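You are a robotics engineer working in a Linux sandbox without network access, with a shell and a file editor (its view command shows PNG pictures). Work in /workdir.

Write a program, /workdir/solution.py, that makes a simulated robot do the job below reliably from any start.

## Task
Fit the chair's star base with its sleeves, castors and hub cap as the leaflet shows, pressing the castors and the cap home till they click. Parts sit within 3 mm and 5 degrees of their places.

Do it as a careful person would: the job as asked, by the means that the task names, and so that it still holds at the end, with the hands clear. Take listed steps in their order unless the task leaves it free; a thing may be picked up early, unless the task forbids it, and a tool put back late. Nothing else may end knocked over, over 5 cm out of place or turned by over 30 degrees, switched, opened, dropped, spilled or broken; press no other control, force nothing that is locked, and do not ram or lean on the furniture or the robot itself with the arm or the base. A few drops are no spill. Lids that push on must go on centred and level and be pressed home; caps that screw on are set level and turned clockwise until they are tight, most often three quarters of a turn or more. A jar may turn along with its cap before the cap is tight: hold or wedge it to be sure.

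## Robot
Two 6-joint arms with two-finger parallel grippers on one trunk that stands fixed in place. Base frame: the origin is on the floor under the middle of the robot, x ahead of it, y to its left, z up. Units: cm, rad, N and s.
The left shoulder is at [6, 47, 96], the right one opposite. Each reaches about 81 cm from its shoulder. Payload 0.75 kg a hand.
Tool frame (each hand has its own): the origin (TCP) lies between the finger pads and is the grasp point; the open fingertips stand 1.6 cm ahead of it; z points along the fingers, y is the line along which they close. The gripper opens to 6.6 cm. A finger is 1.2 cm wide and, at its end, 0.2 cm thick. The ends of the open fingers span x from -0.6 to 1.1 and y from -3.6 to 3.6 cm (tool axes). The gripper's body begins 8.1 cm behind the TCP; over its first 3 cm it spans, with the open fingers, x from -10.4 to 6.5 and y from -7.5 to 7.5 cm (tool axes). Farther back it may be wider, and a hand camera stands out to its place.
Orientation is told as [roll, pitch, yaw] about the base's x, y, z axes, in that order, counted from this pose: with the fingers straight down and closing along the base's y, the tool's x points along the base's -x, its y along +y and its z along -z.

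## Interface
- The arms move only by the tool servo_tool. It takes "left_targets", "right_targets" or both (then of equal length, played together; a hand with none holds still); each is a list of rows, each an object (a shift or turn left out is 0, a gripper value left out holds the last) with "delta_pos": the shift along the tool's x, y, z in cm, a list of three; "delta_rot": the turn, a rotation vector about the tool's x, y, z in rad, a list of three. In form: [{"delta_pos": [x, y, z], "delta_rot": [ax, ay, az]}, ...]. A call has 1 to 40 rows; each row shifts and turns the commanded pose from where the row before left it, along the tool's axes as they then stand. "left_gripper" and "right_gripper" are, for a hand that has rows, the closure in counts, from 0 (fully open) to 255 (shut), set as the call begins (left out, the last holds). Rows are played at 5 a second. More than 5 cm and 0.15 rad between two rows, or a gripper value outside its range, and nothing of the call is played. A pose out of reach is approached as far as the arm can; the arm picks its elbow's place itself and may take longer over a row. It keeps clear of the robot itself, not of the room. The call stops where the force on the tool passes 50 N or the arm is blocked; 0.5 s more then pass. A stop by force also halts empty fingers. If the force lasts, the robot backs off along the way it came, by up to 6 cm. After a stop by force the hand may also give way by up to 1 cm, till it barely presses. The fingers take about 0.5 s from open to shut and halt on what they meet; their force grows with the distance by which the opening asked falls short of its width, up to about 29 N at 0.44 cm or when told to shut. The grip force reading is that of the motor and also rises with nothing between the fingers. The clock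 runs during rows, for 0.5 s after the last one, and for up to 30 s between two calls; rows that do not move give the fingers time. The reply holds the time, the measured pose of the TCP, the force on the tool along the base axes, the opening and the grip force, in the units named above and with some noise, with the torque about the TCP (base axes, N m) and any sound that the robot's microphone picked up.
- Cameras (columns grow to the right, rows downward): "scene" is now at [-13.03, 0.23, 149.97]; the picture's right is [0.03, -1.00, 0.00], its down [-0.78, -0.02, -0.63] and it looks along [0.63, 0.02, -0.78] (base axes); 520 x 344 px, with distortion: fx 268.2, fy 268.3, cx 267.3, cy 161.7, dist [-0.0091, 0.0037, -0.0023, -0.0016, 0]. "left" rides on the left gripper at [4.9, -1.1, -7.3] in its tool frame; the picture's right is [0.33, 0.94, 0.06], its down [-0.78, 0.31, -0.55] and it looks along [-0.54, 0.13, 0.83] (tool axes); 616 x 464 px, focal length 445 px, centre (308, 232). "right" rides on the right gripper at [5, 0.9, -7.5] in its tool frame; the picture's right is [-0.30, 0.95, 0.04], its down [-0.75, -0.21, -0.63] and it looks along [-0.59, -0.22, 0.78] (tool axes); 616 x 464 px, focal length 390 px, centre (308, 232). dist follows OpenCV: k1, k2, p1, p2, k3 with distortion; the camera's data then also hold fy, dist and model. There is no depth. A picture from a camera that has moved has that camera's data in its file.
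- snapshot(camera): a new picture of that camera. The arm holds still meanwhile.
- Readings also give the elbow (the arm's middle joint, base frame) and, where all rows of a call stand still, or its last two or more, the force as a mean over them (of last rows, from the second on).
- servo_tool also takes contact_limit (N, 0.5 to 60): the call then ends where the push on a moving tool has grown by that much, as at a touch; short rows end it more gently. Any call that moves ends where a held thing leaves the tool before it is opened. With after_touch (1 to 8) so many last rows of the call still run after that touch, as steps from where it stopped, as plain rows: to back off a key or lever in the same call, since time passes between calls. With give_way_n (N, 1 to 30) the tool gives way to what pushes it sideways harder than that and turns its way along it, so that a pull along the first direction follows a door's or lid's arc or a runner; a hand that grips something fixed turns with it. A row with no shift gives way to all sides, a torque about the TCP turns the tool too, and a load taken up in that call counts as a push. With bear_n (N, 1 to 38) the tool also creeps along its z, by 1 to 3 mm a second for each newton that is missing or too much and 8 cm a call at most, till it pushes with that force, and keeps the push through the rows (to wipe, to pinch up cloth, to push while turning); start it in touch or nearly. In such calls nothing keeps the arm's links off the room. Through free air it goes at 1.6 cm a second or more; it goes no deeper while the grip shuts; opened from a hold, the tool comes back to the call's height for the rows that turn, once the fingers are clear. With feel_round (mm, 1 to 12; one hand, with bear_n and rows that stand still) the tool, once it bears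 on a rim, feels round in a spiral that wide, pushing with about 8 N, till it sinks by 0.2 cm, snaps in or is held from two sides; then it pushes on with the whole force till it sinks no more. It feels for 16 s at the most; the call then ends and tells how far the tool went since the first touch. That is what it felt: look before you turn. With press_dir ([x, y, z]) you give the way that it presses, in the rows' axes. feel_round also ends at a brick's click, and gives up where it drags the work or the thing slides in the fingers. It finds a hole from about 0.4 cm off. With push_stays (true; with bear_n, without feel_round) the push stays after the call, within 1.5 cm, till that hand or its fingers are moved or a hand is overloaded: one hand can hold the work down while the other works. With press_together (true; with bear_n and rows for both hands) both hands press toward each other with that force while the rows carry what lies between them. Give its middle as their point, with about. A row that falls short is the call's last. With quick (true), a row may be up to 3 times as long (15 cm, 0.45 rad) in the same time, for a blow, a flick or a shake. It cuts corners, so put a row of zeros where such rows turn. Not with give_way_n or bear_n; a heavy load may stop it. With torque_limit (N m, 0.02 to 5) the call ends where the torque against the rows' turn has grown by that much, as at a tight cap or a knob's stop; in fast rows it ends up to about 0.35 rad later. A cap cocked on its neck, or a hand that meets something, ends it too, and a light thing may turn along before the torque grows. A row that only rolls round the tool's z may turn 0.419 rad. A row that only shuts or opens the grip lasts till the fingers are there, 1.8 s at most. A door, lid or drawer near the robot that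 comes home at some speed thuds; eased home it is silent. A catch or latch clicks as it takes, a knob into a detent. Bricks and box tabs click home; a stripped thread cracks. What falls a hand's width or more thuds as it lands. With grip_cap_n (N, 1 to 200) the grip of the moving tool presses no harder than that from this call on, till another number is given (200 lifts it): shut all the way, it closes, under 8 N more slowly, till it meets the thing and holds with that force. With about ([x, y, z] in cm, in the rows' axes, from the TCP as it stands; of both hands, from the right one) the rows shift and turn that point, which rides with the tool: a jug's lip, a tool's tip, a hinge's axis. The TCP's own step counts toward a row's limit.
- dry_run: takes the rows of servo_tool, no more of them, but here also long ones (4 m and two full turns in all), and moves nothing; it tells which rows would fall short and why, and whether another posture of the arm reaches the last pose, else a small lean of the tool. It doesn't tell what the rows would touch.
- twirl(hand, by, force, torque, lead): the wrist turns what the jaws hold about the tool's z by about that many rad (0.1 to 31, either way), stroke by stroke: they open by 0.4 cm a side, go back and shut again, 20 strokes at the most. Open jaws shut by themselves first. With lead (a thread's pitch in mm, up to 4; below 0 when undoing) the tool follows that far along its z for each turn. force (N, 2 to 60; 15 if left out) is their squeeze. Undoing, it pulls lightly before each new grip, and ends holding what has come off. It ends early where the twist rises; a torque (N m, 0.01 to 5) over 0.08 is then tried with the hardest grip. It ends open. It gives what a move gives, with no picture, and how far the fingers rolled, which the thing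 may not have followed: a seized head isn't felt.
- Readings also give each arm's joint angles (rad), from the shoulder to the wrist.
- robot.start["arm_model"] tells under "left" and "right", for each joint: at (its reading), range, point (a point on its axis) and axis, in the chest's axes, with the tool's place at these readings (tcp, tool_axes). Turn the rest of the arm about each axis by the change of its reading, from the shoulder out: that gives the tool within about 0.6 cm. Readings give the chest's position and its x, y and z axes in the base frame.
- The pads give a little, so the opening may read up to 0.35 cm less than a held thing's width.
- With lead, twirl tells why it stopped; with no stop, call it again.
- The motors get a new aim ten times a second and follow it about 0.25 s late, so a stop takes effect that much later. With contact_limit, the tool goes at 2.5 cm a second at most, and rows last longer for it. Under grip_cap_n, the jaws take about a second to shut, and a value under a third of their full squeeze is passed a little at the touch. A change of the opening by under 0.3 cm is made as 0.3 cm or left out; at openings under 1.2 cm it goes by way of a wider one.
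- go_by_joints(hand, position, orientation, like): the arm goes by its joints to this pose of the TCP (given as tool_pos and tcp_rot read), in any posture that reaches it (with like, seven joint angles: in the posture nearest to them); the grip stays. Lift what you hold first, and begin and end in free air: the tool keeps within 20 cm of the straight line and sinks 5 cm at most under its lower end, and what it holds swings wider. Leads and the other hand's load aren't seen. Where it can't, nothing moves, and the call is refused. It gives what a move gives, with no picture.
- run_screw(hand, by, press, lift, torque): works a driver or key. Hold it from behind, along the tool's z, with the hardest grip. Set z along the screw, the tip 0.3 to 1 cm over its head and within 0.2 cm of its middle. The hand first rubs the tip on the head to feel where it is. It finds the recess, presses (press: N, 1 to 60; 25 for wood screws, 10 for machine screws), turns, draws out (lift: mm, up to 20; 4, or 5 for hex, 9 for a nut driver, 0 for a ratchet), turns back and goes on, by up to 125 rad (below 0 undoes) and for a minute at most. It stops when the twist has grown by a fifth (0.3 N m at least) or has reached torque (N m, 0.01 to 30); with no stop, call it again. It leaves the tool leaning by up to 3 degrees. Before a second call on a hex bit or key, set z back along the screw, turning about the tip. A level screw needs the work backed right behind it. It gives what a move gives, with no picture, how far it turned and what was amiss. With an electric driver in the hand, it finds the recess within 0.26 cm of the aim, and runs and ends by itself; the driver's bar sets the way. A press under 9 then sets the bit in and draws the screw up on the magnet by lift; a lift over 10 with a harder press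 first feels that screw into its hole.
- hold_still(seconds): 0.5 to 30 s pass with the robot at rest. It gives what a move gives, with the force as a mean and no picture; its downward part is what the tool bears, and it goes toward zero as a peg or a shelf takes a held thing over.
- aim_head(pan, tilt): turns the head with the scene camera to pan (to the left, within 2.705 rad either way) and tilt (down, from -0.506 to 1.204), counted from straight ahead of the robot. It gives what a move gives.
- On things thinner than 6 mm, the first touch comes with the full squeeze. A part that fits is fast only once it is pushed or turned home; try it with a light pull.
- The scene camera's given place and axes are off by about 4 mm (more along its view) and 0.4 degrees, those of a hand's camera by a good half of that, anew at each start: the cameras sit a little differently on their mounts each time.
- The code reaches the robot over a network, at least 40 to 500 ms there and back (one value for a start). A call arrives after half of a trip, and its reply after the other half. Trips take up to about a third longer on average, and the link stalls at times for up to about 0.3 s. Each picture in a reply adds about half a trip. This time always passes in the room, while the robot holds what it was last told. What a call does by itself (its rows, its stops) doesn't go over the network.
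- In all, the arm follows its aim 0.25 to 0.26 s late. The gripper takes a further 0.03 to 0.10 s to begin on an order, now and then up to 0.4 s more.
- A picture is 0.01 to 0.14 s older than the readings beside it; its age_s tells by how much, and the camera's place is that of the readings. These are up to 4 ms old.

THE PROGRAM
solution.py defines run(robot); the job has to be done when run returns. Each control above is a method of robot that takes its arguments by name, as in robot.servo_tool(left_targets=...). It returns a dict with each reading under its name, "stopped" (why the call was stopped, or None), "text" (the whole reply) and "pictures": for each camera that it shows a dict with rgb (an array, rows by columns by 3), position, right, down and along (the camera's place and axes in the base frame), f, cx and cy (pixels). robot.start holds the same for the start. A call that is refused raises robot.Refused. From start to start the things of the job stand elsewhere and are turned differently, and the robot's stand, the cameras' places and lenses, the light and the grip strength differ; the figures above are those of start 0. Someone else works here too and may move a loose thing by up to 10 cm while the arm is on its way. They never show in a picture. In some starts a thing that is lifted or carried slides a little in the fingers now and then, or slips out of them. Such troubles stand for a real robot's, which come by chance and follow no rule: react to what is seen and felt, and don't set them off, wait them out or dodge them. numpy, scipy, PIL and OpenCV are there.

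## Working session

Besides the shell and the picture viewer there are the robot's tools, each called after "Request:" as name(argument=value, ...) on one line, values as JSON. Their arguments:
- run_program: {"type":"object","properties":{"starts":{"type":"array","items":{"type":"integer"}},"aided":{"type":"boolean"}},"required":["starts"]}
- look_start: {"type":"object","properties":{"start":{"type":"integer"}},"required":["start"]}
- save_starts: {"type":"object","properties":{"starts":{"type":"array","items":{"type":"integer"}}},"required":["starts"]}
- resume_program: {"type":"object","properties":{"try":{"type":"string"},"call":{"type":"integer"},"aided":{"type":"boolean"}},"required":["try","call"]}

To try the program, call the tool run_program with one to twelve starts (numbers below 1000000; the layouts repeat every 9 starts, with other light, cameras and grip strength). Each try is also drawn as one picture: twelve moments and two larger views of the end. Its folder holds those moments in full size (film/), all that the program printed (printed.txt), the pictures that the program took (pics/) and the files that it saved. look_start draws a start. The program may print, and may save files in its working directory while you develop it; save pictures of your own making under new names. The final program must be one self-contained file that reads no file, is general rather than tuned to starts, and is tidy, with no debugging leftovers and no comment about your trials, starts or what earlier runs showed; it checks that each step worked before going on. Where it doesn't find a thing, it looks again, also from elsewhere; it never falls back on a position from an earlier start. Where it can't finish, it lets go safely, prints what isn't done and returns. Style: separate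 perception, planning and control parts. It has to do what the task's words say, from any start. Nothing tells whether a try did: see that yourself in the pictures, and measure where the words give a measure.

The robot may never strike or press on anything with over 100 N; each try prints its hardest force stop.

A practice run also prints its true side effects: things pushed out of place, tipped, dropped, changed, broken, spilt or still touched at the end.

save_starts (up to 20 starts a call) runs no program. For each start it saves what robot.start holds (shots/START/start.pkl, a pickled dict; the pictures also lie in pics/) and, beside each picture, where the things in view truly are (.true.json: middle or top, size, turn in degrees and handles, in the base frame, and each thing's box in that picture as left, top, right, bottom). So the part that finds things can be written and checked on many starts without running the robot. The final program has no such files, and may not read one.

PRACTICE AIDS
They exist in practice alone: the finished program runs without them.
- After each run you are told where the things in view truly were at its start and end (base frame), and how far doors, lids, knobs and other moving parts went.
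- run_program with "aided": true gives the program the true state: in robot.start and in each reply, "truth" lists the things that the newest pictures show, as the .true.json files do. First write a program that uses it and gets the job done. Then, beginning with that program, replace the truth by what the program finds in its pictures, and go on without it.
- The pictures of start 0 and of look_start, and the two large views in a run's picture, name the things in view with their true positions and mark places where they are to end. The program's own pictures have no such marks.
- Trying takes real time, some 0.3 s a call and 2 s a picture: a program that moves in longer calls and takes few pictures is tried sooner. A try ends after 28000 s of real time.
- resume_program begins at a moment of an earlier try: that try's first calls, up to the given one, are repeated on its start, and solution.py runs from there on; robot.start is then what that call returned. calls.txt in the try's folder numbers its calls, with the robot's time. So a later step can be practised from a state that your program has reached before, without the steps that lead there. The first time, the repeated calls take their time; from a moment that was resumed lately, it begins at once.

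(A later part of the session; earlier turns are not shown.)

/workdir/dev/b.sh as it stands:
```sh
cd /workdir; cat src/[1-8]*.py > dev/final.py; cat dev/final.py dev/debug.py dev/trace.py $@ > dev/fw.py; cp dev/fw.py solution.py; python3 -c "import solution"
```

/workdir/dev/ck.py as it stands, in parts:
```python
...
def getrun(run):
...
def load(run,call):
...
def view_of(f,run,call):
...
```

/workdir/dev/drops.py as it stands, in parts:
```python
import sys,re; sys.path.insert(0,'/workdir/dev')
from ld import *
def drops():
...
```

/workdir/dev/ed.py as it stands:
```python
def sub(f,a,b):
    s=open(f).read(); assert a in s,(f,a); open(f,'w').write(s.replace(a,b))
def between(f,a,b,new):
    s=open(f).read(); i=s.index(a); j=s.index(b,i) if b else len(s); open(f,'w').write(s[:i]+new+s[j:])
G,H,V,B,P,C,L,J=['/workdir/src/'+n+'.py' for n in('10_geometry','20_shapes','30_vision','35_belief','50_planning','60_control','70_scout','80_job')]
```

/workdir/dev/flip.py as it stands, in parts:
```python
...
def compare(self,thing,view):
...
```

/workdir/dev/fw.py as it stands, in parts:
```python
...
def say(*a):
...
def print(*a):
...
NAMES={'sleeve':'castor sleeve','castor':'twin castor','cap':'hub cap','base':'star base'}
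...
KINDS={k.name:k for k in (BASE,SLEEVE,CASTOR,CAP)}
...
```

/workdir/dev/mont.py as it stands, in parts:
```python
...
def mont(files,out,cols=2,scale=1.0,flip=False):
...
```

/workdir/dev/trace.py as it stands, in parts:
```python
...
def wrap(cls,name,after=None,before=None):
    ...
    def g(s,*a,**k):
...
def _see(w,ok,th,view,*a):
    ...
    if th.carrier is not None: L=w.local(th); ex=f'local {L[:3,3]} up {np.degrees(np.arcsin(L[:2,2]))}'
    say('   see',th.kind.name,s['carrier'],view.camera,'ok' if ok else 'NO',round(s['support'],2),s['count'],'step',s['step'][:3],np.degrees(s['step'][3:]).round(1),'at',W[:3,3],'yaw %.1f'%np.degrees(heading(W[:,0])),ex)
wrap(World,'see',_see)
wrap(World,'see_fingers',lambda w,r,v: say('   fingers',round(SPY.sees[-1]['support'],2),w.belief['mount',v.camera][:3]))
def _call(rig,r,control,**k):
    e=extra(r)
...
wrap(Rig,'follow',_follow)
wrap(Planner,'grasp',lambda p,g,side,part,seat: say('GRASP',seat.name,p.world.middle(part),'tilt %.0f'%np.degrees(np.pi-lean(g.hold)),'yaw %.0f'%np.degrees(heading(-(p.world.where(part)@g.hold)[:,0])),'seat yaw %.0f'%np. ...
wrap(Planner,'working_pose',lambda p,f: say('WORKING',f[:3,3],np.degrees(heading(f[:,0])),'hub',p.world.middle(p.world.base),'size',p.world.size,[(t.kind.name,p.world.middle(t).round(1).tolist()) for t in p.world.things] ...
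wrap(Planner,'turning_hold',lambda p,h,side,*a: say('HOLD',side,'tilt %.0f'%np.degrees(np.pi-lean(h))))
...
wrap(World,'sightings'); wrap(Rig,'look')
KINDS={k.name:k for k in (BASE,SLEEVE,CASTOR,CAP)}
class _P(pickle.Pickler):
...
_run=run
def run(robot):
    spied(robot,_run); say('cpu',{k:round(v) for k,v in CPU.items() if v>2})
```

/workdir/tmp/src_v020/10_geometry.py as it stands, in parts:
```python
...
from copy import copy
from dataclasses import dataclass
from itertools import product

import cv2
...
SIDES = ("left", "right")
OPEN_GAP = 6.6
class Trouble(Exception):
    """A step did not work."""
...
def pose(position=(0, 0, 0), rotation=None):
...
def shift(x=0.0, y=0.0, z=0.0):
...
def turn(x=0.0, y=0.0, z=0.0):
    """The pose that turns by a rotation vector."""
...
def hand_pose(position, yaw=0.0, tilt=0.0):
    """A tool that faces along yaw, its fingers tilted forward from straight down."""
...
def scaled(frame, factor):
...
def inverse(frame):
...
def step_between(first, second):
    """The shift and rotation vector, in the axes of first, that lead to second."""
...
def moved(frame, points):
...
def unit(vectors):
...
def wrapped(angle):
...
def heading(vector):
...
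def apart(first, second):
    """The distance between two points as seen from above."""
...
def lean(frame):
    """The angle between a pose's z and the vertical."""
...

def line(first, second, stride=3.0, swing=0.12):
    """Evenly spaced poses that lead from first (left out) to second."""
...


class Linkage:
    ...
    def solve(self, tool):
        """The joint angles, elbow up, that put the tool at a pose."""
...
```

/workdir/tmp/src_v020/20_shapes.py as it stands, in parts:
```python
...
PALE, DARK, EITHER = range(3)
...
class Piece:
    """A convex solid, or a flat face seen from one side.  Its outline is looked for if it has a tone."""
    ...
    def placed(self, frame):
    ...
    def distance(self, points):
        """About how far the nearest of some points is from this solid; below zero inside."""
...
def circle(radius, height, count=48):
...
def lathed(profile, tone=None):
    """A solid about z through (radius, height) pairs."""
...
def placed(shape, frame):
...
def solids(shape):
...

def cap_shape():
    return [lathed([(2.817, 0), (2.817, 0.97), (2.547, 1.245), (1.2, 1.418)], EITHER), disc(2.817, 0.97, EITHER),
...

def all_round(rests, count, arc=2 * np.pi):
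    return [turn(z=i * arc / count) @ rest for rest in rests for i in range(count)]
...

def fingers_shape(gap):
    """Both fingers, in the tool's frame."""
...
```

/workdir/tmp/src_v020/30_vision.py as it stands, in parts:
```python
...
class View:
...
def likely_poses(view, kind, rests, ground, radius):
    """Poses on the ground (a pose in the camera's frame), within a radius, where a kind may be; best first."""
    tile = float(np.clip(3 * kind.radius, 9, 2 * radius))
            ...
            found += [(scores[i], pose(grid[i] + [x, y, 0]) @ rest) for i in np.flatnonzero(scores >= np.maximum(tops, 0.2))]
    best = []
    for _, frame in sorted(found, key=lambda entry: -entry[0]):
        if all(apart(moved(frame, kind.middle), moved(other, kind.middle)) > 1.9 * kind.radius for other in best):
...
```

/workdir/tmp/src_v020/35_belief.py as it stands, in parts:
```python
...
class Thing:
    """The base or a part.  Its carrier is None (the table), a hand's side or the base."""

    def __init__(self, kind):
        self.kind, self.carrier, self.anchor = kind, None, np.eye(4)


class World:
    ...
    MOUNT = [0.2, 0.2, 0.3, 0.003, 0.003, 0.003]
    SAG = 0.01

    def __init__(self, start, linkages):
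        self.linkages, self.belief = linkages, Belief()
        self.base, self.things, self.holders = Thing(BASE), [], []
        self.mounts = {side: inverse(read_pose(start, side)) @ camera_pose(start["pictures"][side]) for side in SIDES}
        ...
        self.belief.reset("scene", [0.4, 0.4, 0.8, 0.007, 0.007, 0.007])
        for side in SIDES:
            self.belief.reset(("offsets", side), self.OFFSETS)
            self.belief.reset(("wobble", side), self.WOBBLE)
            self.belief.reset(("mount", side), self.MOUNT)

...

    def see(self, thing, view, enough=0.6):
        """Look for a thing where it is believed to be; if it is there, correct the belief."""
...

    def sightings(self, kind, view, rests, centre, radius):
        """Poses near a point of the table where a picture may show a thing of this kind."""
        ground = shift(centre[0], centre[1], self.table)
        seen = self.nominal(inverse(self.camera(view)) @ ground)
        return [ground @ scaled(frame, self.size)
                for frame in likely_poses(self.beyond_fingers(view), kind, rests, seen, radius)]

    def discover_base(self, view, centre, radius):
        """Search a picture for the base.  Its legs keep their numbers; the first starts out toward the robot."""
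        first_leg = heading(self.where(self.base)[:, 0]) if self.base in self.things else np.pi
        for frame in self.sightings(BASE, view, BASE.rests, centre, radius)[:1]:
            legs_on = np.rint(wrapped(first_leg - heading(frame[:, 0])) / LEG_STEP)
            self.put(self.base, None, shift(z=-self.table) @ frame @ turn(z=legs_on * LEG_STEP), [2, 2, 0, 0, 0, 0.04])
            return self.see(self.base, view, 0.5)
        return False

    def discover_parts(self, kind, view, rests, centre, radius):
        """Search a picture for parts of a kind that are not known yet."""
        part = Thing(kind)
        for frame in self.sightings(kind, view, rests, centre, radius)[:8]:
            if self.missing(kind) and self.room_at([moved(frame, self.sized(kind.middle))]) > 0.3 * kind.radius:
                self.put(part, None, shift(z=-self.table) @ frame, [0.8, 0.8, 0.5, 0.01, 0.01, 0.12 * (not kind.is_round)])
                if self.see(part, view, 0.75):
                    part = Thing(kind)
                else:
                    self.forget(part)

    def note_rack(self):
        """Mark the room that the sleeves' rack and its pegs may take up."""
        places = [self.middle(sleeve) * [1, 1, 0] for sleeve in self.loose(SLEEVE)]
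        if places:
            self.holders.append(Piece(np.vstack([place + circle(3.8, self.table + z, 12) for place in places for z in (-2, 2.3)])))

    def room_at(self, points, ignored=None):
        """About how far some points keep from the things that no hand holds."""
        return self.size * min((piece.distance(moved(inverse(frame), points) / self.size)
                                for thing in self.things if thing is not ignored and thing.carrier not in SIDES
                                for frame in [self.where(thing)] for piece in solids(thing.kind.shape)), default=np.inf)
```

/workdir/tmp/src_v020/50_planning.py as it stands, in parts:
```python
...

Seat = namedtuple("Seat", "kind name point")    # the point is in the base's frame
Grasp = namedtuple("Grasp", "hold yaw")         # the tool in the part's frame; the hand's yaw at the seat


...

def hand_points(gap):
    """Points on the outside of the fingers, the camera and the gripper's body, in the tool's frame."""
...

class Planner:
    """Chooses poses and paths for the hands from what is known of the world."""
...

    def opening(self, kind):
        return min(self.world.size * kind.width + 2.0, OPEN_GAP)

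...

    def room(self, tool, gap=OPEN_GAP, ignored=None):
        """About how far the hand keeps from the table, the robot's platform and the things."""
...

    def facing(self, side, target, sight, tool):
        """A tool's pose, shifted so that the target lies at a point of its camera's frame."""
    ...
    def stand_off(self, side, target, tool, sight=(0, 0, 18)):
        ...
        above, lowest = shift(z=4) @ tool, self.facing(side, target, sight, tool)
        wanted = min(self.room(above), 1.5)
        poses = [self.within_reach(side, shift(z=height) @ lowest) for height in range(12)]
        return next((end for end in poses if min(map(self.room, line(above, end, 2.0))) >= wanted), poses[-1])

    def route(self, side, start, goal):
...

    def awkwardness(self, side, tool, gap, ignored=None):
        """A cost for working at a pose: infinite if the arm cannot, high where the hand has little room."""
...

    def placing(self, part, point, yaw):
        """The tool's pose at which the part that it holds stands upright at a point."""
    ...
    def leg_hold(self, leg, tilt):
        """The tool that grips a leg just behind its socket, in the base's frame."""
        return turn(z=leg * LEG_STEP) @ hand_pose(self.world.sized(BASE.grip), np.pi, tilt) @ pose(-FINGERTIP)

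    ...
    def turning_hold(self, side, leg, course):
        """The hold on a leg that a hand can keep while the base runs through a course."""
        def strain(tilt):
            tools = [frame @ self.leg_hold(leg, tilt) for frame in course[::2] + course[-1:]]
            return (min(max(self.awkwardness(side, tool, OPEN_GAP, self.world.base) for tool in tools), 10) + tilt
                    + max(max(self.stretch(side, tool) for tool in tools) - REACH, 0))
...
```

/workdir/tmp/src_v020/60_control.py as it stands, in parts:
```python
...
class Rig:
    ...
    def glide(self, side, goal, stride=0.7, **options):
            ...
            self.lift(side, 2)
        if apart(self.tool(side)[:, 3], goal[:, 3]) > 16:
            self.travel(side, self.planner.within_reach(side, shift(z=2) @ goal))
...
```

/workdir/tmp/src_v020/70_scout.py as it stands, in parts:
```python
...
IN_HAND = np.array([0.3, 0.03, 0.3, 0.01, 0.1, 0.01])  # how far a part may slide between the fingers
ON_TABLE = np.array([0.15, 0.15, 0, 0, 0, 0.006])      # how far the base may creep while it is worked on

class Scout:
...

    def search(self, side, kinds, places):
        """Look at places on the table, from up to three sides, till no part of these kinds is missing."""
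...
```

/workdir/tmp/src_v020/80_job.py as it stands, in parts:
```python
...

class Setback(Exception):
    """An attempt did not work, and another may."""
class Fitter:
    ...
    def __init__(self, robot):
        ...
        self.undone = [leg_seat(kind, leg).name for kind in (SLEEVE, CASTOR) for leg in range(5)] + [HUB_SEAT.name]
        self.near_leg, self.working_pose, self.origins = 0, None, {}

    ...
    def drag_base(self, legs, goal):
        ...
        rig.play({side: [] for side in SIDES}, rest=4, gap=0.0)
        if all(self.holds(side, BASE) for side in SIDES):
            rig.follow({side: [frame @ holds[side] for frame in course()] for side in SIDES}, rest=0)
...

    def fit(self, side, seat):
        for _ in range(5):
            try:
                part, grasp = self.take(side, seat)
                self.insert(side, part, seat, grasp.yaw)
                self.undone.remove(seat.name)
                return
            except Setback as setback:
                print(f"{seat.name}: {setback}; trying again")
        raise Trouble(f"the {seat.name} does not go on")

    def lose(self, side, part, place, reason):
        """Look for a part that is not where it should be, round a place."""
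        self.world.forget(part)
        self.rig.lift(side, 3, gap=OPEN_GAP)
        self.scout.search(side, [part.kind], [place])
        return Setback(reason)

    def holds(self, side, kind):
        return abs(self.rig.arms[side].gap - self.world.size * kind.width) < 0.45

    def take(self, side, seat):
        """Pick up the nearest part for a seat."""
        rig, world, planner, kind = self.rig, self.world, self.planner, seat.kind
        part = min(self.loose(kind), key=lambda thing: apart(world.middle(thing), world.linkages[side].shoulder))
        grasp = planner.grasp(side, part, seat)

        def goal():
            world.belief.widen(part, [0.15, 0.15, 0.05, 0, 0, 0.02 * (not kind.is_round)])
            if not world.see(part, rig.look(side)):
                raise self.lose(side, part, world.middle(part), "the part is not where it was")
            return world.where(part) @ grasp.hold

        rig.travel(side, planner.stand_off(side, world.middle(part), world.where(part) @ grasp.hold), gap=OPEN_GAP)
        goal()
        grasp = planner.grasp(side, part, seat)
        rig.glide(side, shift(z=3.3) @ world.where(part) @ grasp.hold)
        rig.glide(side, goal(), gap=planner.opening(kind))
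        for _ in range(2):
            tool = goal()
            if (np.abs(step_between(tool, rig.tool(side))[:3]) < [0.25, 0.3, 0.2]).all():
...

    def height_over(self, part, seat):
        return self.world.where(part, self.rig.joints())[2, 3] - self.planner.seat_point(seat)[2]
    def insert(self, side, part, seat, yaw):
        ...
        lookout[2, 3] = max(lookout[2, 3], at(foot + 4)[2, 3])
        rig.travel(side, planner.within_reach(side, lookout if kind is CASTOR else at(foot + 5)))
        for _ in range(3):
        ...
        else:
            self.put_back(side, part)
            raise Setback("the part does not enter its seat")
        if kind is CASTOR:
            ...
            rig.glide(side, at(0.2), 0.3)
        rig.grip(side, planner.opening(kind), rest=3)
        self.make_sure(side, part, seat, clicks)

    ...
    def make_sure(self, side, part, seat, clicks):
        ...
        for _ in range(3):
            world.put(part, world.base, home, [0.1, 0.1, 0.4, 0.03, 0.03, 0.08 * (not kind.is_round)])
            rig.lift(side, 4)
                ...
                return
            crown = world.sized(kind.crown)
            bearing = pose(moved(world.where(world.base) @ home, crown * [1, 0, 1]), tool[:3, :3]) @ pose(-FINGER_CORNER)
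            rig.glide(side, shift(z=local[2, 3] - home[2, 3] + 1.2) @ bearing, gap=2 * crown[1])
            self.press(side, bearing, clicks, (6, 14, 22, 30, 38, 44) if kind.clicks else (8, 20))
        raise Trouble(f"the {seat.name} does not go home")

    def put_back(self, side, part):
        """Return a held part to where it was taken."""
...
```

```bash
cd /workdir && cat > tmp/e.py <<'E'
import sys; sys.path.insert(0,'/workdir/dev')
from ed import *
# ---- geometry
sub(G,'''def line(first, second''','''def twist(first, second):
    """The angle by which two poses are turned against each other."""
    return np.arccos(np.clip((np.sum(first[:3, :3] * second[:3, :3]) - 1) / 2, -1, 1))


def line(first, second''')
sub(G,'from dataclasses import dataclass\n','from dataclasses import dataclass\nfrom functools import lru_cache\n')
# ---- shapes
between(H,'def all_round','def fingers_shape','''# The sleeves stand ready on a rack with pegs, the castors in a block.
RACK_TOP, BLOCK_TOP = 1.18, 3.0


def board_shape(length, width, height):
    corners = np.array(list(product((-length / 2, length / 2), (-width / 2, width / 2), (0, height))))
    return [Piece(corners), Piece(corners[1::2], EITHER, np.array([0, 0, 1.0]))]


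def rack_shape():
    peg = lathed([(0.42, 0), (0.42, RACK_TOP + 1.2)])
    return board_shape(27.2, 5.84, RACK_TOP) + [peg.placed(shift(5.44 * i)) for i in range(-2, 3)]


def all_round(rests, count, arc=2 * np.pi):
    return [turn(z=i * arc / count) @ rest for rest in rests for i in range(count)]


def laid(shape, turns):
    """The poses in which a shape, turned in these ways, rests on the ground."""
    return [shift(z=-min(moved(way, piece.corners)[:, 2].min() for piece in shape)) @ way for way in turns]


Grip = namedtuple("Grip", "frame width cost")  # the pads close on the frame's origin, along its y


@dataclass(frozen=True, eq=False)
class Kind:
    name: str
    count: int
    shape: list
    radius: float
    rests: list                 # the poses in which it stands ready, from the table's top
    falls: list = ()            # the poses in which it may end up on the table, or on its holder
    holder_top: float = 0.0
    middle: tuple = (0, 0, 0)
    foot: float = 0.0           # how deep it goes into its seat
    grips: list = ()
    crown: tuple = (0, 0, 0)    # where a fingertip can bear on it from above
    tilt: float = 0.1           # the hand's tilt at which its camera sees enough of it
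    clicks: bool = False


QUARTER = np.pi / 2
BASE = Kind("base", 1, base_shape(), 25.9, all_round([pose()], 28, LEG_STEP))
RACK = Kind("rack", 1, rack_shape(), 13.9, all_round([pose()], 60, np.pi))
BLOCK = Kind("block", 1, board_shape(26.0, 16.4, BLOCK_TOP), 15.4, all_round([pose()], 60, np.pi))
SLEEVE = Kind(
    "sleeve", 5, sleeve_shape(), 1.2, [shift(z=2.15 + RACK_TOP)],
    falls=laid(sleeve_shape(), [pose()] + all_round([turn(y=1.39)], 24)), holder_top=RACK_TOP,
    middle=(0, 0, 0.4), foot=2.15, crown=(0, 0.8, SLEEVE_TOP),
    grips=[Grip(frame, 2.3, 0.0) for frame in all_round([shift(z=0.45)], 24)]
    + [Grip(shift(z=-0.6) @ turn(way), 3.1, 0.4) for way in (QUARTER, -QUARTER)])
CASTOR = Kind(
    "castor", 5, castor_shape(), 3.0, all_round([shift(z=BLOCK_TOP) @ turn(y=0.07)], 24),
    falls=laid(castor_shape(), all_round([turn(y=0.97), turn(z=0.26) @ turn(y=-1.48)], 12)
               + all_round([turn(QUARTER), turn(-QUARTER)], 6)), holder_top=BLOCK_TOP,
    middle=AXLE, foot=2.3, crown=(1.1, 1.4, 5.85), tilt=0.3, clicks=True,
    grips=[Grip(shift(0.8, 0, 3.2) @ way, 4.5, 0.0) for way in all_round([pose()], 2)]
    + [Grip(pose(AXLE) @ turn(z=way) @ shift(-1.2), 4.9, 1.0) for way in (QUARTER, -QUARTER)])
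CAP = Kind(
    "cap", 1, cap_shape(), 2.85, [shift(z=0.773)],
    middle=(0, 0, 0.5), foot=0.773, crown=(0, 0.6, 1.42), clicks=True,
    grips=[Grip(frame, 5.6, 0.0) for frame in all_round([shift(z=0.65)], 24)])
LEG_GRIP, LEG_WIDTH = (21.2, 0, 1.3), 3.0  # where the fingertips hold a leg, just behind its socket

# Points midway between the fingers, in the tool's frame: at their ends, and where they hold a part.
FINGERTIP = np.array([0.5, 0.0, 1.6])
PAD = np.array([0.5, 0.0, 1.15])
FINGER_CORNER = np.array([1.0, 0.0, 1.6])  # their lowest point when the hand tilts forward


''')
# ---- vision
sub(V,'''    """Poses on the ground (a pose in the camera's frame), within a radius, where a kind may be; best first."""''',
'''    """Places on the ground (a pose in the camera's frame) where a kind may be, each with a few poses; best first."""''')
between(V,'    best = []\n    for _, frame',None,'''    places = []
    for _, frame in sorted(found, key=lambda entry: -entry[0])[:1500]:
        middle = moved(frame, kind.middle)
        place = next((poses for poses in places if apart(middle, moved(poses[0], kind.middle)) < 1.5 * kind.radius), None)
        if place is None:
            places.append([frame])
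        elif len(place) < 3 and all(twist(frame, other) > 0.3 for other in place):
            place.append(frame)
    return places


''')
# ---- belief
sub(B,"self.base, self.things, self.holders = Thing(BASE), [], []","self.base, self.things = Thing(BASE), []")
between(B,'    def see(self, thing','    def sightings','''    def compare(self, thing, view):
        """Fit a thing to a picture near its believed pose.  Gives what the belief needs to absorb the match."""
        names = ["size", "table", "scene", thing] + [thing.carrier] * isinstance(thing.carrier, Thing)
        names += product(("offsets", "wobble", "mount"), {view.camera, thing.carrier} & set(SIDES))
        frame, rates = self.belief.linearise(lambda: self.seen_at(thing, view), names)
        doubt = rates @ self.belief.cov @ rates.T + np.diag([0.012] * 3 + [0.01 / thing.kind.radius] * 3)**2
        free = view if thing.carrier == view.camera else self.beyond_fingers(view)
        return rates, doubt, match(free, thing.kind.shape, frame, doubt, self.screens(view, thing))

    def see(self, thing, view, enough=0.6):
        """Look for a thing where it is believed to be; if it is there, correct the belief."""
        rates, doubt, found = self.compare(thing, view)
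        if found.support < enough or found.count < 35:
            return False
        self.belief.absorb(rates, doubt, found)
        return True

    def find_collar(self, castor, view):
        """A castor's wheels look alike however they are turned: take the way in which its dark collar shows."""
        free, screens = self.beyond_fingers(view), self.screens(view, castor)

        def evidence(way):
            frame = self.seen_at(castor, view) @ pose(AXLE) @ way @ pose(-AXLE)
            outline = outline_of(free, COLLAR_ALONE, frame, screens, 2.0)
            length = 2.0 * len(outline.points) * frame[2, 3] / view.focal[0]
            return length and length * (likeness(free, outline, moved(frame, outline.points), 2.0) - 0.3)

        ways = [turn(z=flip) @ turn(y=swing) for flip in (0, np.pi) for swing in np.arange(0, 2 * np.pi, 0.07)]
        best = max(ways, key=evidence)
        if evidence(best) > evidence(pose()) + 0.6:
            self.put(castor, None, self.local(castor) @ scaled(pose(AXLE) @ best @ pose(-AXLE), self.size), self.SHIFTED)

''')
between(B,'    def sightings',None,'''    def sightings(self, kind, view, rests, centre, radius):
        """Places near a point where a picture may show a thing of this kind, each with a few poses on the table."""
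        ground = shift(centre[0], centre[1])
        seen = self.nominal(inverse(self.camera(view)) @ shift(z=self.table) @ ground)
        return [[ground @ scaled(frame, self.size) for frame in place]
                for place in likely_poses(self.beyond_fingers(view), kind, rests, seen, radius)]

    def discover_base(self, view, centre, radius):
        """Search a picture for the base.  Its legs keep their numbers; the first starts out toward the robot."""
        first_leg = heading(self.where(self.base)[:, 0]) if self.base in self.things else np.pi
        for frame, *_ in self.sightings(BASE, view, BASE.rests, centre, radius)[:1]:
            legs_on = np.rint(wrapped(first_leg - heading(frame[:, 0])) / LEG_STEP)
            self.put(self.base, None, frame @ turn(z=legs_on * LEG_STEP), [2, 2, 0, 0, 0, 0.04])
            return self.see(self.base, view, 0.5)
        return False

    def discover(self, kind, view, centre, radius, fallen):
        """Search a picture for things of a kind that are not known yet, and that may have fallen."""
        rests, spread = kind.rests, [0.8, 0.8, 0.5 * bool(kind.foot), 0.01, 0.01, 0.12]
        if fallen and kind.falls:
            rests = rests + [shift(z=level) @ fall for level in (0, kind.holder_top) for fall in kind.falls]
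            spread = self.FALLEN

        def support(frame):
            self.put(thing, None, frame, spread)
            found = self.compare(thing, view)[-1]
            return found.support * found.count / (found.count + 20)

        thing = Thing(kind)
        for place in self.sightings(kind, view, rests, centre, radius)[:10]:
            if self.missing(kind) and not self.accounts_for(kind, place[0], view):
                self.put(thing, None, max(place, key=support), spread)
                if kind is CASTOR and self.see(thing, view):
                    self.find_collar(thing, view)
                if self.see(thing, view, 0.75):
                    thing = Thing(kind)
                else:
                    self.forget(thing)

    def accounts_for(self, kind, frame, view):
        """Whether a known thing of a kind lies on the line of sight to a pose on the table."""
        eye = self.camera(view)[:3, 3]
        sight = unit(moved(shift(z=self.table) @ frame, self.sized(kind.middle)) - eye)
        return any(np.linalg.norm(np.cross(sight, self.middle(thing) - eye)) < 0.8 * kind.radius
                   for thing in self.things if thing.kind is kind and thing.carrier not in SIDES)

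    def obstacles(self, ignored=None):
        """The things that no hand holds, each as its kind and the pose that leads into its frame."""
        return [(thing.kind, inverse(self.where(thing)))
                for thing in self.things if thing is not ignored and thing.carrier not in SIDES]


''')
sub(B,"    SAG = 0.01\n","    SAG = 0.01\n    SHIFTED = [0.3, 0.3, 0.3, 0.05, 0.05, 0.05]               # doubts about a part's pose\n    FALLEN = [0.8, 0.8, 0.6, 0.08, 0.08, 0.15]\n")
sub(H,'''def cap_shape():''','''COLLAR_ALONE = [Piece(piece.corners, DARK if piece.tone == DARK else None) for piece in solids(castor_shape())]


def cap_shape():''')
# ---- planning
sub(P,'''Seat = namedtuple("Seat", "kind name point")    # the point is in the base's frame
Grasp = namedtuple("Grasp", "hold yaw")         # the tool in the part's frame; the hand's yaw at the seat
''','''AMPLE = 2.0           # more room than this is no better
DETOUR = 2.0          # the cost of laying a part down to take it anew
HOPELESS = 8.0        # the cost from which a grasp is not tried

Seat = namedtuple("Seat", "kind name point")  # the point is in the base's frame
# The hold is the tool in the part's frame.  The hand goes on to the seat with a yaw, or else to a stopover.
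Grasp = namedtuple("Grasp", "cost hold width yaw stopover", defaults=(None,) * 4)
''')
between(P,'def hand_points','class Planner','''def cheapest(grasps):
    return min(grasps, key=lambda grasp: grasp.cost, default=Grasp(np.inf))


@lru_cache
def hand_points(gap):
    """Points on the fingers as they begin to close, the camera and the gripper's body, in the tool's frame."""
    fingers = [(x, side * (gap / 2 + y), FINGERTIP[2] - back) for back in (0, 1, 2, 3.5, 5, 7) for side in (1, -1)
               for x in (-0.36 * back, 0.55, 1.1 + 0.18 * back) for y in (-0.8, -0.3, 0.2 + 0.42 * back)]
    camera = product((4.0, 6.5), (-3, 0, 3), (-6.5,))
    body = product(np.linspace(-10.4, 6.5, 8), np.linspace(-7.5, 7.5, 9), (-8.1, -11.1))
    return np.array([*fingers, *camera, *body])


''')
sub(P,'''    def opening(self, kind):
        return min(self.world.size * kind.width + 2.0, OPEN_GAP)''','''    def opening(self, width):
        return min(round(self.world.size * width + 2.0, 1), OPEN_GAP)''')
between(P,'    def room(','    def facing','''    def room_at(self, points, obstacles):
        """About how far some points keep from obstacles."""
        size, room = self.world.size, AMPLE
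        for kind, back in obstacles:
            theirs = moved(back, points) / size
            theirs = theirs[np.linalg.norm(theirs - kind.middle, axis=1) < kind.radius + 1.3 * kind.foot + AMPLE]
            if len(theirs):
                room = min(room, *(size * piece.distance(theirs) for piece in solids(kind.shape)))
        return room

    def room(self, tool, gap, obstacles):
        """About how far the hand keeps from the table, the robot's platform and obstacles."""
        world, points = self.world, moved(tool, hand_points(gap))
        platform = np.maximum(points[:, 0] - ROBOT_FRONT, points[:, 2] - world.linkages["left"].shoulder[2] + 12.5)
        return min(points[:, 2].min() - world.table, platform.min(), self.room_at(points, obstacles))

''')
sub(P,'''        wanted = min(self.room(above), 1.5)
        poses = [self.within_reach(side, shift(z=height) @ lowest) for height in range(12)]
        return next((end for end in poses if min(map(self.room, line(above, end, 2.0))) >= wanted), poses[-1])
''','''        obstacles = self.world.obstacles()
        wanted = min(self.room(above, OPEN_GAP, obstacles), 1.5)
        for height in range(12):
            end = self.within_reach(side, shift(z=height) @ lowest)
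            if all(self.room(stage, OPEN_GAP, obstacles) >= wanted for stage in line(above, end, 2.0)):
                break
        return end
''')
between(P,'    def awkwardness','    def placing','''    def awkwardness(self, side, tool, gap, obstacles):
        """A cost for working at a pose: infinite if the arm cannot, high where the hand has little room."""
        if tool[2, 2] > -0.55 or abs(tool[2, 1]) > 0.5:
            return np.inf
        linkage = self.world.linkages[side]
        q, stretch = linkage.solve(tool), max(self.stretch(side, tool), self.stretch(side, shift(z=4) @ tool))
        leeway = min((q - linkage.limits[:, 0]).min(), (linkage.limits[:, 1] - q).min(), q[4] - 0.1, 2.0 - abs(q[3]))
        if stretch > REACH or leeway < 0.15:
            return np.inf
        room = self.room(tool, gap, obstacles)
        return (2 * max(0.5 - room, 0) + 8 * max(0.15 - room, 0) + 2 * abs(tool[2, 1])
                + 0.1 * abs(q[5]) + 0.1 * abs(q[3]) + 0.08 * max(stretch + 2 - REACH, 0))

    def hold(self, grip, tilt):
        return scaled(grip.frame, self.world.size) @ hand_pose((0, 0, 0), 0.0, tilt) @ pose(-PAD)

    def approaches(self, side, seat):
        """For each tilt of the hand: the cost of bringing a part to a seat, and the best yaw for it."""
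        kind, point, obstacles = seat.kind, self.seat_point(seat), self.world.obstacles()
        grip, yaws = kind.grips[0], self.bearing(side, point) + np.arange(-3, 4) * 0.35

        def cost(tilt, yaw):
            tool = pose(point + [0, 0, 0.8]) @ turn(z=yaw) @ self.hold(grip, tilt)
            return self.awkwardness(side, tool, self.opening(grip.width), obstacles) + abs(tilt - kind.tilt)

        return {tilt: min((cost(tilt, yaw), yaw) for yaw in yaws) for tilt in np.arange(0.1, 0.91, 0.05)}

    def grasps(self, side, kind, frame, approaches, obstacles):
        """The ways to take a part from a pose and bring it straight home."""
        return [Grasp(cost + grip.cost + self.awkwardness(side, frame @ hold, self.opening(grip.width), obstacles),
                      hold, grip.width, yaw)
                for grip in kind.grips if lean(grip.frame) < 0.01
                for tilt, (cost, yaw) in approaches.items() for hold in [self.hold(grip, tilt)]]

    def stopovers(self, kind, obstacles):
        """Poses in which a part can be laid on the table between the base's legs."""
        world, points = self.world, np.vstack([piece.corners[::6] for piece in kind.shape])
        places = [moved(world.where(world.base) @ turn(z=(leg + 0.5) * LEG_STEP), [radius, 0, 0])
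                  for leg in range(5) for radius in (19, 24)]
        frames = [pose(place) @ scaled(fall, world.size) for place in places for fall in kind.falls]
        return [frame for frame in frames if self.room_at(moved(frame, points), obstacles) >= AMPLE]

    def grasp(self, side, part, approaches):
        """How to hold a part so that the hand can bring it home, or else lay it down in a handier way."""
        kind, frame, obstacles = part.kind, self.world.where(part), self.world.obstacles(part)
        options = self.grasps(side, kind, frame, approaches, obstacles)
        if cheapest(options).cost < DETOUR:
            return cheapest(options)

        def effort(tool, width):
            return self.awkwardness(side, tool, self.opening(width), obstacles) + 0.5 * (np.pi - lean(tool))

        pickups = [Grasp(grip.cost + effort(frame @ hold, grip.width), hold, grip.width)
                   for grip in kind.grips for tilt in np.arange(0, 2 * np.pi, 0.15) for hold in [self.hold(grip, tilt)]]
        pickups = sorted(pickups, key=lambda pickup: pickup.cost)[:12]
        for stopover in self.stopovers(kind, obstacles):
            first = cheapest(pickup._replace(cost=pickup.cost + effort(stopover @ pickup.hold, pickup.width))
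                             for pickup in pickups)
            if first.cost < HOPELESS:
                second = cheapest(self.grasps(side, kind, stopover, approaches, obstacles))
                options.append(first._replace(cost=first.cost + second.cost + 0.5, stopover=stopover))
        return cheapest(options)

    def next_part(self, side, parts, approaches):
        """The nearest part, unless another is much easier to take."""
        shoulder = self.world.linkages[side].shoulder
        parts, costs = sorted(parts, key=lambda part: apart(self.world.middle(part), shoulder)), []
        for part in parts:
            costs.append(self.grasp(side, part, approaches).cost)
            if costs[-1] < DETOUR:
                break
        return parts[np.argmin(costs)]

    def bearing_pose(self, side, part, home):
        """The tool whose fingertips bear on a part from above when that is home."""
        kind, obstacles = part.kind, self.world.obstacles(part)
        crown = home @ pose(self.world.sized(kind.crown) * [1, 0, 1])
        tools = [crown @ pose(rotation=self.hold(grip, tilt)[:3, :3]) @ pose(-FINGER_CORNER)
                 for grip in kind.grips if not grip.cost for tilt in np.arange(0.1, 0.91, 0.05)]
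        return min(tools, key=lambda tool: self.awkwardness(side, tool, 2 * kind.crown[1], obstacles) - lean(tool))

''')
sub(P,"self.world.sized(BASE.grip)","self.world.sized(LEG_GRIP)")
sub(P,'''        def strain(tilt):
''','''        obstacles = self.world.obstacles(self.world.base)

        def strain(tilt):
''')
sub(P,"OPEN_GAP, self.world.base) for tool in tools), 10)","OPEN_GAP, obstacles) for tool in tools), 10)")
# ---- control
sub(C,"        if apart(self.tool(side)[:, 3], goal[:, 3]) > 16:","        if apart(self.tool(side)[:, 3], goal[:, 3]) > 16 or twist(self.tool(side), goal) > 0.7:")
# ---- scout
between(L,'    def search(',None,'''    def glance(self, side, kinds, place, swing, fallen):
        world, target = self.world, np.array([place[0], place[1], self.world.table + 3])
        view = self.view_from(side, self.planner.viewpoint(side, target, 33, swing), gap=OPEN_GAP)
        for thing in world.carried(None):
            world.see(thing, view, 0.75)
        for kind in kinds:
            world.discover(kind, view, target, 18, fallen)

    def search(self, side, kind, places):
        """Look at places on the table, from up to three sides, till no part of a kind is missing."""
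        for swing, place in product((0.0, 0.7, -0.7), places):
            if self.world.missing(kind):
                self.glance(side, [kind], place, swing, True)

    def find_parts(self, kinds):
        """Search the table on both sides of the base, from near to far."""
        hub = self.world.middle(self.world.base)
        for swing, lane, side, ahead in product((0.0, 0.6, -0.6), (38, 52), SIDES, (41, 58)):
            wanted = [kind for kind in kinds if self.world.missing(kind)]
            if wanted:
                self.glance(side, wanted, (ahead, hub[1] + lane * outward(side)), swing, swing != 0)

    def find_holder(self, holder, parts):
        """Look for the rack or the block round the parts that it holds."""
        for swing in (0.0, 0.6, -0.6):
            if parts and self.world.missing(holder):
                side, centre = self.planner.hand_for(parts[0]), np.mean([self.world.middle(part) for part in parts], 0)
                view = self.view_from(side, self.planner.viewpoint(side, centre, 42, swing, -0.3))
                self.world.discover(holder, view, centre, 5, False)


''')
# ---- job
sub(J,'''        for side in SIDES:
            self.rig.park(side)
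        self.world.note_rack()
''','''        for holder, kind in ((RACK, SLEEVE), (BLOCK, CASTOR)):
            self.scout.find_holder(holder, self.world.loose(kind))
        for side in SIDES:
            self.rig.park(side)
''')
sub(J,"self.holds(side, BASE)","self.holds(side, LEG_WIDTH)")
between(J,'    def fit(self','    def height_over','''    def fit(self, side, seat):
        for _ in range(8):
            try:
                part, grasp = self.take(side, seat)
                if grasp.stopover is not None:
                    self.set_down(side, part, grasp.stopover)
                    continue
                self.insert(side, part, seat, grasp.yaw)
                self.undone.remove(seat.name)
                return
            except Setback as setback:
                print(f"{seat.name}: {setback}; trying again")
        raise Trouble(f"the {seat.name} does not go on")

    def lose(self, side, part, places, reason):
        """Look for a part that is not where it should be, round some places."""
        self.world.forget(part)
        self.rig.lift(side, 3, gap=OPEN_GAP)
        self.scout.search(side, part.kind, places)
        return Setback(reason)

    def holds(self, side, width):
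        return abs(self.rig.arms[side].gap - self.world.size * width) < 0.45

    def check_loose(self, side, part):
        """See where a loose part lies; give the picture."""
        view = self.rig.look(side)
        self.world.belief.widen(part, LOOSE)
        if not self.world.see(part, view):
            raise self.lose(side, part, [self.world.middle(part)], "the part is not where it was")
        return view

    def approach(self, side, seat):
        """Choose a part for a seat and how to take it, after a close look from the side that the hand will come from."""
        rig, world, planner = self.rig, self.world, self.planner
        approaches = planner.approaches(side, seat)
        part = planner.next_part(side, self.loose(seat.kind), approaches)
        for looks in range(4):
            grasp = planner.grasp(side, part, approaches)
            if grasp.cost > HOPELESS:
                raise Trouble(f"the {side} hand cannot get at a {part.kind.name}")
            tool = world.where(part) @ grasp.hold
            if looks and twist(rig.tool(side), tool) < 0.7:
                break
            rig.travel(side, planner.stand_off(side, world.middle(part), tool), gap=OPEN_GAP)
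            view = self.check_loose(side, part)
            if part.kind is CASTOR:
                world.find_collar(part, view)
        else:
            raise Setback("it is not clear how the part lies")
        return part, grasp

    def take(self, side, seat):
        """Pick up a part for a seat."""
        rig, world = self.rig, self.world
        part, grasp = self.approach(side, seat)
        part.width = grasp.width
        rig.glide(side, shift(z=3.3) @ world.where(part) @ grasp.hold)
        for _ in range(3):
            self.check_loose(side, part)
            tool = world.where(part) @ grasp.hold
            if (np.abs(step_between(tool, rig.tool(side))[:3]) < [0.25, 0.3, 0.2]).all():
                break
            rig.glide(side, tool, gap=self.planner.opening(part.width))
        part.origin, local = world.where(part), inverse(rig.tool(side)) @ world.where(part)
        rig.grip(side, 0.0, rest=4)
        if not self.holds(side, part.width):
            self.let_go(side, part)
            raise self.lose(side, part, [world.middle(part)], "the fingers missed the part")
        local[1, 3] -= moved(local @ grasp.hold, PAD)[1]
        world.put(part, side, local, [0.1, 0.08, 0.1, 0.02, 0.03, 0.02])
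        rig.lift(side, 4)
        return part, grasp

    def let_go(self, side, part):
        self.rig.grip(side, self.planner.opening(part.width), rest=3)

    def check_held(self, side, part, view=None):
        """See where the part sits in the fingers; give the picture."""
        if not self.holds(side, part.width):
            places = line(self.rig.tool(side), part.origin, 20.0, np.pi)
            raise self.lose(side, part, [self.rig.tool(side)[:3, 3]] + [place[:3, 3] for place in places],
                            "the part slipped out of the fingers")
        view = view or self.rig.look(side)
        for doubt in (IN_HAND, 3 * IN_HAND):
            self.world.belief.widen(part, doubt)
            if self.world.see(part, view, 0.55):
                break
        return view

''')
sub(J,"lookout if kind is CASTOR else at(foot + 5)","lookout if kind is CASTOR or lean(at(0)) < 2.7 else at(foot + 5)")
sub(J,'''        rig.grip(side, planner.opening(kind), rest=3)
        self.make_sure''','''        self.let_go(side, part)
        self.make_sure''')
sub(J,"            self.put_back(side, part)\n            raise","            self.set_down(side, part, part.origin)\n            raise")
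sub(J,"0.08 * (not kind.is_round)]","0.08]")
sub(J,'''            crown = world.sized(kind.crown)
            bearing = pose(moved(world.where(world.base) @ home, crown * [1, 0, 1]), tool[:3, :3]) @ pose(-FINGER_CORNER)
            rig.glide(side, shift(z=local[2, 3] - home[2, 3] + 1.2) @ bearing, gap=2 * crown[1])
            self.press(side, bearing,''','''            tool = planner.bearing_pose(side, part, world.where(world.base) @ home)
            rig.glide(side, shift(z=local[2, 3] - home[2, 3] + 1.2) @ tool, gap=2 * world.size * kind.crown[1])
            self.press(side, tool,''')
between(J,'    def put_back','def run(','''    def set_down(self, side, part, frame):
        """Lay a held part down at a pose."""
        rig, world = self.rig, self.world
        rig.lift(side, 3)
        rig.travel(side, self.planner.within_reach(side, shift(z=4) @ frame @ inverse(world.local(part))))
        self.check_held(side, part)
        rig.glide(side, shift(z=0.1) @ frame @ inverse(world.local(part)), 0.3)
        self.let_go(side, part)
        world.put(part, None, shift(z=-world.table) @ frame, world.SHIFTED)
        rig.lift(side, 4)

    def stand_clear(self):
        for side in SIDES:
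            for part in self.world.carried(side):
                self.set_down(side, part, part.origin)
            self.rig.lift(side, 3)
        for side in SIDES:
            self.rig.park(side)


''')
sub(J,"self.near_leg, self.working_pose, self.origins = 0, None, {}","self.near_leg, self.working_pose = 0, None")
sub(J,"class Setback(Exception):","class Setback(Trouble):")
sub(B,'''    """The base or a part.  Its carrier is None (the table), a hand's side or the base."""
''','''    """The base, a holder or a part.  Its carrier is None (the table), a hand's side or the base."""
''')
sub(B,'''kind, None, np.eye(4)
''','''kind, None, np.eye(4)
        self.origin, self.width = None, None  # where a hand took it from, and its width between the fingers
''')
sub(L,"ON_TABLE = ","LOOSE = np.array([0.15, 0.15, 0.05, 0, 0, 0.02])       # how far a loose part may shift unnoticed\nON_TABLE = ")
T='/workdir/dev/trace.py'
between(T,"wrap(Planner,'grasp'","wrap(Planner,'working_pose'",'''def _grasp(p,g,side,part,ap):
    W=p.world.where(part); txt=''
    if g.hold is not None:
        T=W@g.hold; txt='hold tilt %.0f hand lean %.0f facing %.0f width %.1f'%(np.degrees(np.pi-lean(g.hold)),np.degrees(np.arcsin(-T[2,0])),np.degrees(wrapped(heading(T[:,1])-np.pi/2)),g.width)
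        txt+=' seat yaw %.0f'%np.degrees(g.yaw) if g.stopover is None else f' STOPOVER {g.stopover[:3,3]} up {g.stopover[:3,2]}'
    say('GRASP',part.kind.name,p.world.middle(part),'up',W[:3,2],'cost %.2f'%g.cost,txt)
wrap(Planner,'grasp',_grasp)
def _collar0(w,c,v): w._was=w.local(c)
def _collar(w,r,c,v):
    if twist(w._was,w.local(c))>0.01: say('COLLAR turned by %.0f'%np.degrees(twist(w._was,w.local(c))),'up',w.local(c)[:3,2])
wrap(World,'find_collar',_collar,_collar0)
''')
sub(T,"    say('   see',th.kind.name","    if th.carrier is None and lean(W)>.2: ex=f'up {W[:3,2]}'\n    if ok or s['support']>.55 or not DISC: say('   see',th.kind.name")
sub(T,"wrap(World,'see',_see)","wrap(World,'see',_see)\nDISC=[]\nwrap(Scout,'glance',lambda *a: DISC.clear(),lambda s,*a: (DISC.append(1),say('GLANCE',a[0],[k.name for k in a[1]],np.array(a[2]),*a[3:])))")
sub(T,"(BASE,SLEEVE,CASTOR,CAP)}","(BASE,SLEEVE,CASTOR,CAP,RACK,BLOCK)}")
E
python3 tmp/e.py && bash dev/b.sh && python3 - <<'E'
import sys; sys.path.insert(0,'/workdir/dev')
from drops import *
L={}
for run,kind,cs in drops():
    if run not in L: L[run]=pickle.load(open(run+'/log.pkl','rb'))[0]
    log=L[run]; seen={}
    for c in cs:
        for t in log[c][2]['truth'] or []:
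            if kind in t['name'].split()[-1] and t['tilt']>10: seen[tuple(np.round(t['centre']))]=(t['centre'],t['tilt'],t['yaw'])
    if seen: print(run[-1],cs[0],kind,list(seen.values()))
E
```

```text
1 61 sleeve [([41.5, 36.5, 75.7], 79, -148.0)]
1 78 sleeve [([41.5, 36.5, 75.7], 79, -148.0)]
1 95 castor [([31.3, -46.1, 77.6], 37, 2.0)]
1 114 castor [([31.3, -46.1, 77.6], 37, 2.0), ([61.7, -46.0, 77.6], 171, -176.0)]
1 131 castor [([31.3, -46.1, 77.6], 37, 2.0), ([61.7, -46.0, 77.6], 171, -176.0), ([71.7, -24.2, 76.0], 93, -117.0)]
2 97 castor [([38.8, -42.6, 78.8], 37, 22.0)]
2 114 castor [([38.8, -42.6, 78.8], 37, 22.0), ([77.5, -40.7, 77.3], 93, 154.0)]
2 131 castor [([38.8, -42.6, 78.8], 37, 22.0), ([77.5, -40.7, 77.3], 93, 154.0), ([82.8, -30.7, 77.3], 93, -175.0)]
3 61 sleeve [([48.5, 36.5, 75.6], 79, -18.0), ([62.0, 27.0, 74.5], 79, -157.0)]
3 78 sleeve [([48.5, 36.5, 75.6], 79, -18.0), ([62.0, 27.0, 74.5], 79, -157.0), ([57.0, 19.0, 74.5], 79, -8.0)]
3 95 castor [([19.4, -44.9, 75.9], 81, -124.0)]
3 112 castor [([19.5, -44.9, 75.8], 81, -108.0), ([40.5, -47.9, 77.7], 46, 176.0)]
3 129 castor [([19.5, -44.9, 75.8], 81, -108.0), ([40.5, -47.9, 77.7], 46, 176.0), ([72.3, -40.6, 75.7], 90, -141.0)]
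3 148 cap [([51.5, 29.0, 74.6], 180, -148.0)]
4 61 sleeve [([44.9, 33.9, 75.8], 80, -151.0)]
4 80 sleeve [([44.9, 33.9, 75.8], 80, -151.0)]
4 97 castor [([35.7, -49.6, 80.1], 153, 179.0)]
4 114 castor [([35.7, -49.6, 80.1], 153, 178.0), ([63.7, -53.5, 76.0], 93, 150.0)]
4 131 castor [([35.7, -49.6, 80.1], 153, 178.0), ([63.7, -53.5, 76.0], 93, 150.0), ([74.4, -46.2, 76.0], 93, 133.0)]
5 70 sleeve [([48.0, 33.8, 75.8], 79, -103.0)]
5 87 castor [([37.1, -59.5, 76.0], 90, 132.0)]
5 104 castor [([37.1, -59.5, 76.0], 90, 132.0), ([64.0, -47.8, 76.1], 93, -154.0)]
5 121 castor [([37.1, -59.5, 76.0], 90, 132.0), ([64.0, -47.9, 76.1], 93, -155.0), ([77.5, -41.5, 76.0], 90, 79.0)]
6 44 sleeve [([41.4, 28.9, 75.2], 180, -120.0)]
6 61 sleeve [([41.4, 28.9, 75.2], 180, -120.0)]
6 78 sleeve [([41.4, 28.9, 75.2], 180, -120.0)]
6 95 castor [([48.0, -42.3, 78.9], 93, 22.0)]
6 112 castor [([48.0, -42.3, 78.9], 93, 22.0), ([58.5, -49.2, 78.2], 51, 6.0)]
6 131 castor [([48.0, -42.3, 78.9], 93, 22.0), ([58.5, -49.2, 78.2], 51, 6.0), ([82.9, -34.5, 76.1], 93, -132.0)]
7 97 castor [([46.4, -38.5, 77.9], 46, -2.0)]
7 114 castor [([46.4, -38.5, 77.9], 46, -2.0), ([76.0, -34.2, 75.3], 51, 126.0)]
7 131 castor [([46.4, -38.5, 77.9], 46, -2.0), ([76.6, -34.6, 75.3], 51, 126.0), ([69.9, -36.2, 75.9], 90, 142.0)]
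8 80 sleeve [([47.3, 45.1, 75.5], 79, -111.0)]
8 97 castor [([31.1, -36.0, 77.3], 37, 3.0)]
8 114 castor [([24.9, -37.4, 75.6], 90, -25.0), ([34.8, -40.6, 78.4], 90, -93.0)]
8 131 castor [([24.9, -37.4, 75.6], 90, -25.0), ([34.8, -40.6, 78.4], 90, -93.0), ([77.8, -21.7, 75.8], 93, 171.0)]
```

```bash
cd /workdir && cat > dev/tfall.py <<'E'
import sys; sys.path.insert(0,'/workdir/dev')
from ck import *
from drops import drops
from mont import mont
import time
P=fw._print; want=sys.argv[1]; part=int(sys.argv[2]); ims=[]
CEN={'castor':(1.45,0,1.79),'sleeve':(0,0,-0.6),'cap':(0,0,.32)}
for n,(run,kind,cs) in enumerate([d for d in drops() if d[1]==want]):
    if len(sys.argv)>3:
        if f'{run[-1]}:{cs[0]}' not in sys.argv[3:]: continue
    elif n%2!=part: continue
    K=fw.KINDS[kind]
    if kind=='sleeve' and not any(t['tilt']>10 for c in cs for t in getrun(run)[1][0][c][2]['truth']): continue
    for c in cs[:3 if kind=='sleeve' else 2]:
        f,a=load(run,c); w=f.world; v=view_of(f,run,c); t0=time.time()
        for th in w.carried(None): w.see(th,v,.75)
        old=list(w.things); w.discover(K,v,a[2],18,True); out=[]
        tr=[t for t in v.truth if t['name']==fw.NAMES[kind]]; used=set()
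        im=v.raw[...,::-1].copy()
        for th in w.loose(K):
            W=w.where(th); cen=moved(W,w.sized(CEN[kind])); d=[np.linalg.norm(cen-t['centre']) for t in tr]; i=int(np.argmin(d)) if d else -1
            if d and d[i]<3.5: used.add(i)
            if th not in old:
                for p in outline_of(v,K.shape,w.seen_at(th,v),(),3.0).pixels: cv2.circle(im,tuple(np.rint(p).astype(int).tolist()),1,(0,255,0),-1)
                out.append(('  ' if d and d[i]<1 else 'XX')+'[%.1f lean %.0f/%d]'%(d[i] if d else 99,np.degrees(lean(W)),tr[i]['tilt'] if d else -1))
        miss=[(t['centre'][:2],t['tilt']) for i,t in enumerate(tr) if i not in used]
        P(run[-1],cs[0],c,'%.0fs'%(time.time()-t0),*out,'MISSED' if miss else '',*miss,flush=True)
        im=im[::-1,::-1].copy(); cv2.putText(im,f'{run[-1]} {c}',(4,28),0,1,(0,255,255),2); ims.append(im)
mont(ims,f'/workdir/tmp/m{part+1}.png',min(4,len(ims)),0.66)
E
export OMP_NUM_THREADS=1 OPENBLAS_NUM_THREADS=1; python3 dev/tfall.py sleeve 0 > tmp/o0 2>&1 & python3 dev/tfall.py sleeve 1 > tmp/o1 2>&1; wait; cat tmp/o0 tmp/o1
```

```text
1 78 78 11s   [0.5 lean 1/0]   [0.5 lean 1/0]   [0.4 lean 1/0]   [0.6 lean 78/79]   [0.3 lean 2/0] MISSED ([30.6, 37.0], 0)
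1 78 80 10s   [0.2 lean 1/0]   [0.6 lean 0/0]   [0.4 lean 1/0]   [1.0 lean 81/79] MISSED ([30.6, 37.0], 0)
1 78 82 10s   [0.5 lean 1/0]   [0.5 lean 1/0]   [0.3 lean 1/0]   [0.4 lean 79/79] MISSED ([30.6, 37.0], 0)
3 78 78 9s   [0.7 lean 1/0]   [0.6 lean 78/79]   [0.6 lean 80/79]   [0.8 lean 78/79] MISSED ([42.4, 28.8], 0)
3 78 80 8s   [0.7 lean 84/79] XX[1.6 lean 1/0]   [0.6 lean 79/79]   [0.9 lean 80/79]   [0.5 lean 1/0] 
3 78 82 9s   [1.0 lean 1/0]   [0.6 lean 74/79]   [0.9 lean 79/79]   [0.6 lean 1/0] MISSED ([48.5, 36.5], 79)
4 61 61 10s   [0.9 lean 2/0]   [1.0 lean 2/0]   [0.7 lean 77/80] 
4 61 63 8s   [0.6 lean 79/80]   [0.9 lean 2/0]   [0.8 lean 0/0] 
4 61 65 7s   [0.8 lean 1/0]   [0.8 lean 82/80]   [0.9 lean 1/0] 
6 44 44 9s MISSED ([41.4, 28.9], 180)
6 44 46 9s MISSED ([41.4, 28.9], 180)
6 44 48 8s MISSED ([41.4, 28.9], 180)
6 78 78 10s   [0.7 lean 0/0]   [0.8 lean 1/0]   [0.7 lean 1/0] MISSED ([41.4, 28.9], 180) ([41.5, 34.2], 0)
6 78 80 11s XX[1.3 lean 10/0] XX[1.3 lean 5/0]   [0.7 lean 0/0]   [0.7 lean 1/0] MISSED ([41.4, 28.9], 180)
6 78 82 11s   [0.9 lean 0/0]   [0.8 lean 1/0]   [1.0 lean 1/0]   [0.9 lean 1/0] MISSED ([41.4, 28.9], 180)
8 80 80 9s   [0.3 lean 1/0]   [0.3 lean 79/79]   [0.3 lean 2/0] XX[1.1 lean 7/0] MISSED ([33.8, 39.2], 0)
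8 80 82 9s   [0.2 lean 0/0]   [0.2 lean 1/0]   [0.3 lean 1/0] MISSED ([40.4, 46.5], 0) ([47.3, 45.1], 79)
8 80 84 8s   [0.4 lean 1/0]   [0.4 lean 1/0]   [0.3 lean 79/79] MISSED ([33.8, 39.2], 0) ([40.4, 46.5], 0)
1 61 61 9s   [0.5 lean 0/0]   [0.1 lean 1/0]   [0.7 lean 77/79] 
1 61 63 8s   [0.5 lean 0/0]   [1.0 lean 3/0]   [0.3 lean 84/79] 
1 61 65 8s   [0.3 lean 1/0]   [0.3 lean 1/0]   [0.3 lean 80/79] 
3 61 61 7s   [0.5 lean 1/0]   [0.8 lean 88/79]   [0.5 lean 80/79] 
3 61 63 7s   [0.6 lean 1/0]   [0.7 lean 78/79] XX[1.6 lean 78/79] 
3 61 65 6s   [0.5 lean 1/0]   [0.9 lean 81/79]   [0.5 lean 76/79] 
4 80 80 11s   [0.8 lean 1/0] XX[1.2 lean 1/0]   [0.8 lean 79/80] MISSED ([34.9, 36.1], 0) ([39.6, 35.8], 0)
4 80 82 9s   [0.7 lean 79/80] XX[1.2 lean 3/0]   [0.9 lean 2/0]   [0.6 lean 0/0] MISSED ([34.9, 36.1], 0)
4 80 84 9s XX[1.2 lean 1/0] XX[1.5 lean 77/80] XX[1.2 lean 1/0] MISSED ([34.9, 36.1], 0) ([39.6, 35.8], 0)
5 70 70 8s   [0.6 lean 0/0]   [0.3 lean 79/79] 
5 70 72 8s   [0.9 lean 1/0] XX[1.0 lean 81/79] 
5 70 74 7s   [0.5 lean 1/0]   [0.4 lean 2/0] MISSED ([48.0, 33.8], 79)
6 61 61 10s   [0.8 lean 1/0]   [0.7 lean 1/0] MISSED ([41.4, 28.9], 180)
6 61 63 9s   [0.5 lean 1/0]   [0.6 lean 2/0] MISSED ([41.4, 28.9], 180)
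6 61 65 10s   [0.4 lean 1/0]   [0.4 lean 2/0] MISSED ([41.4, 28.9], 180)
```

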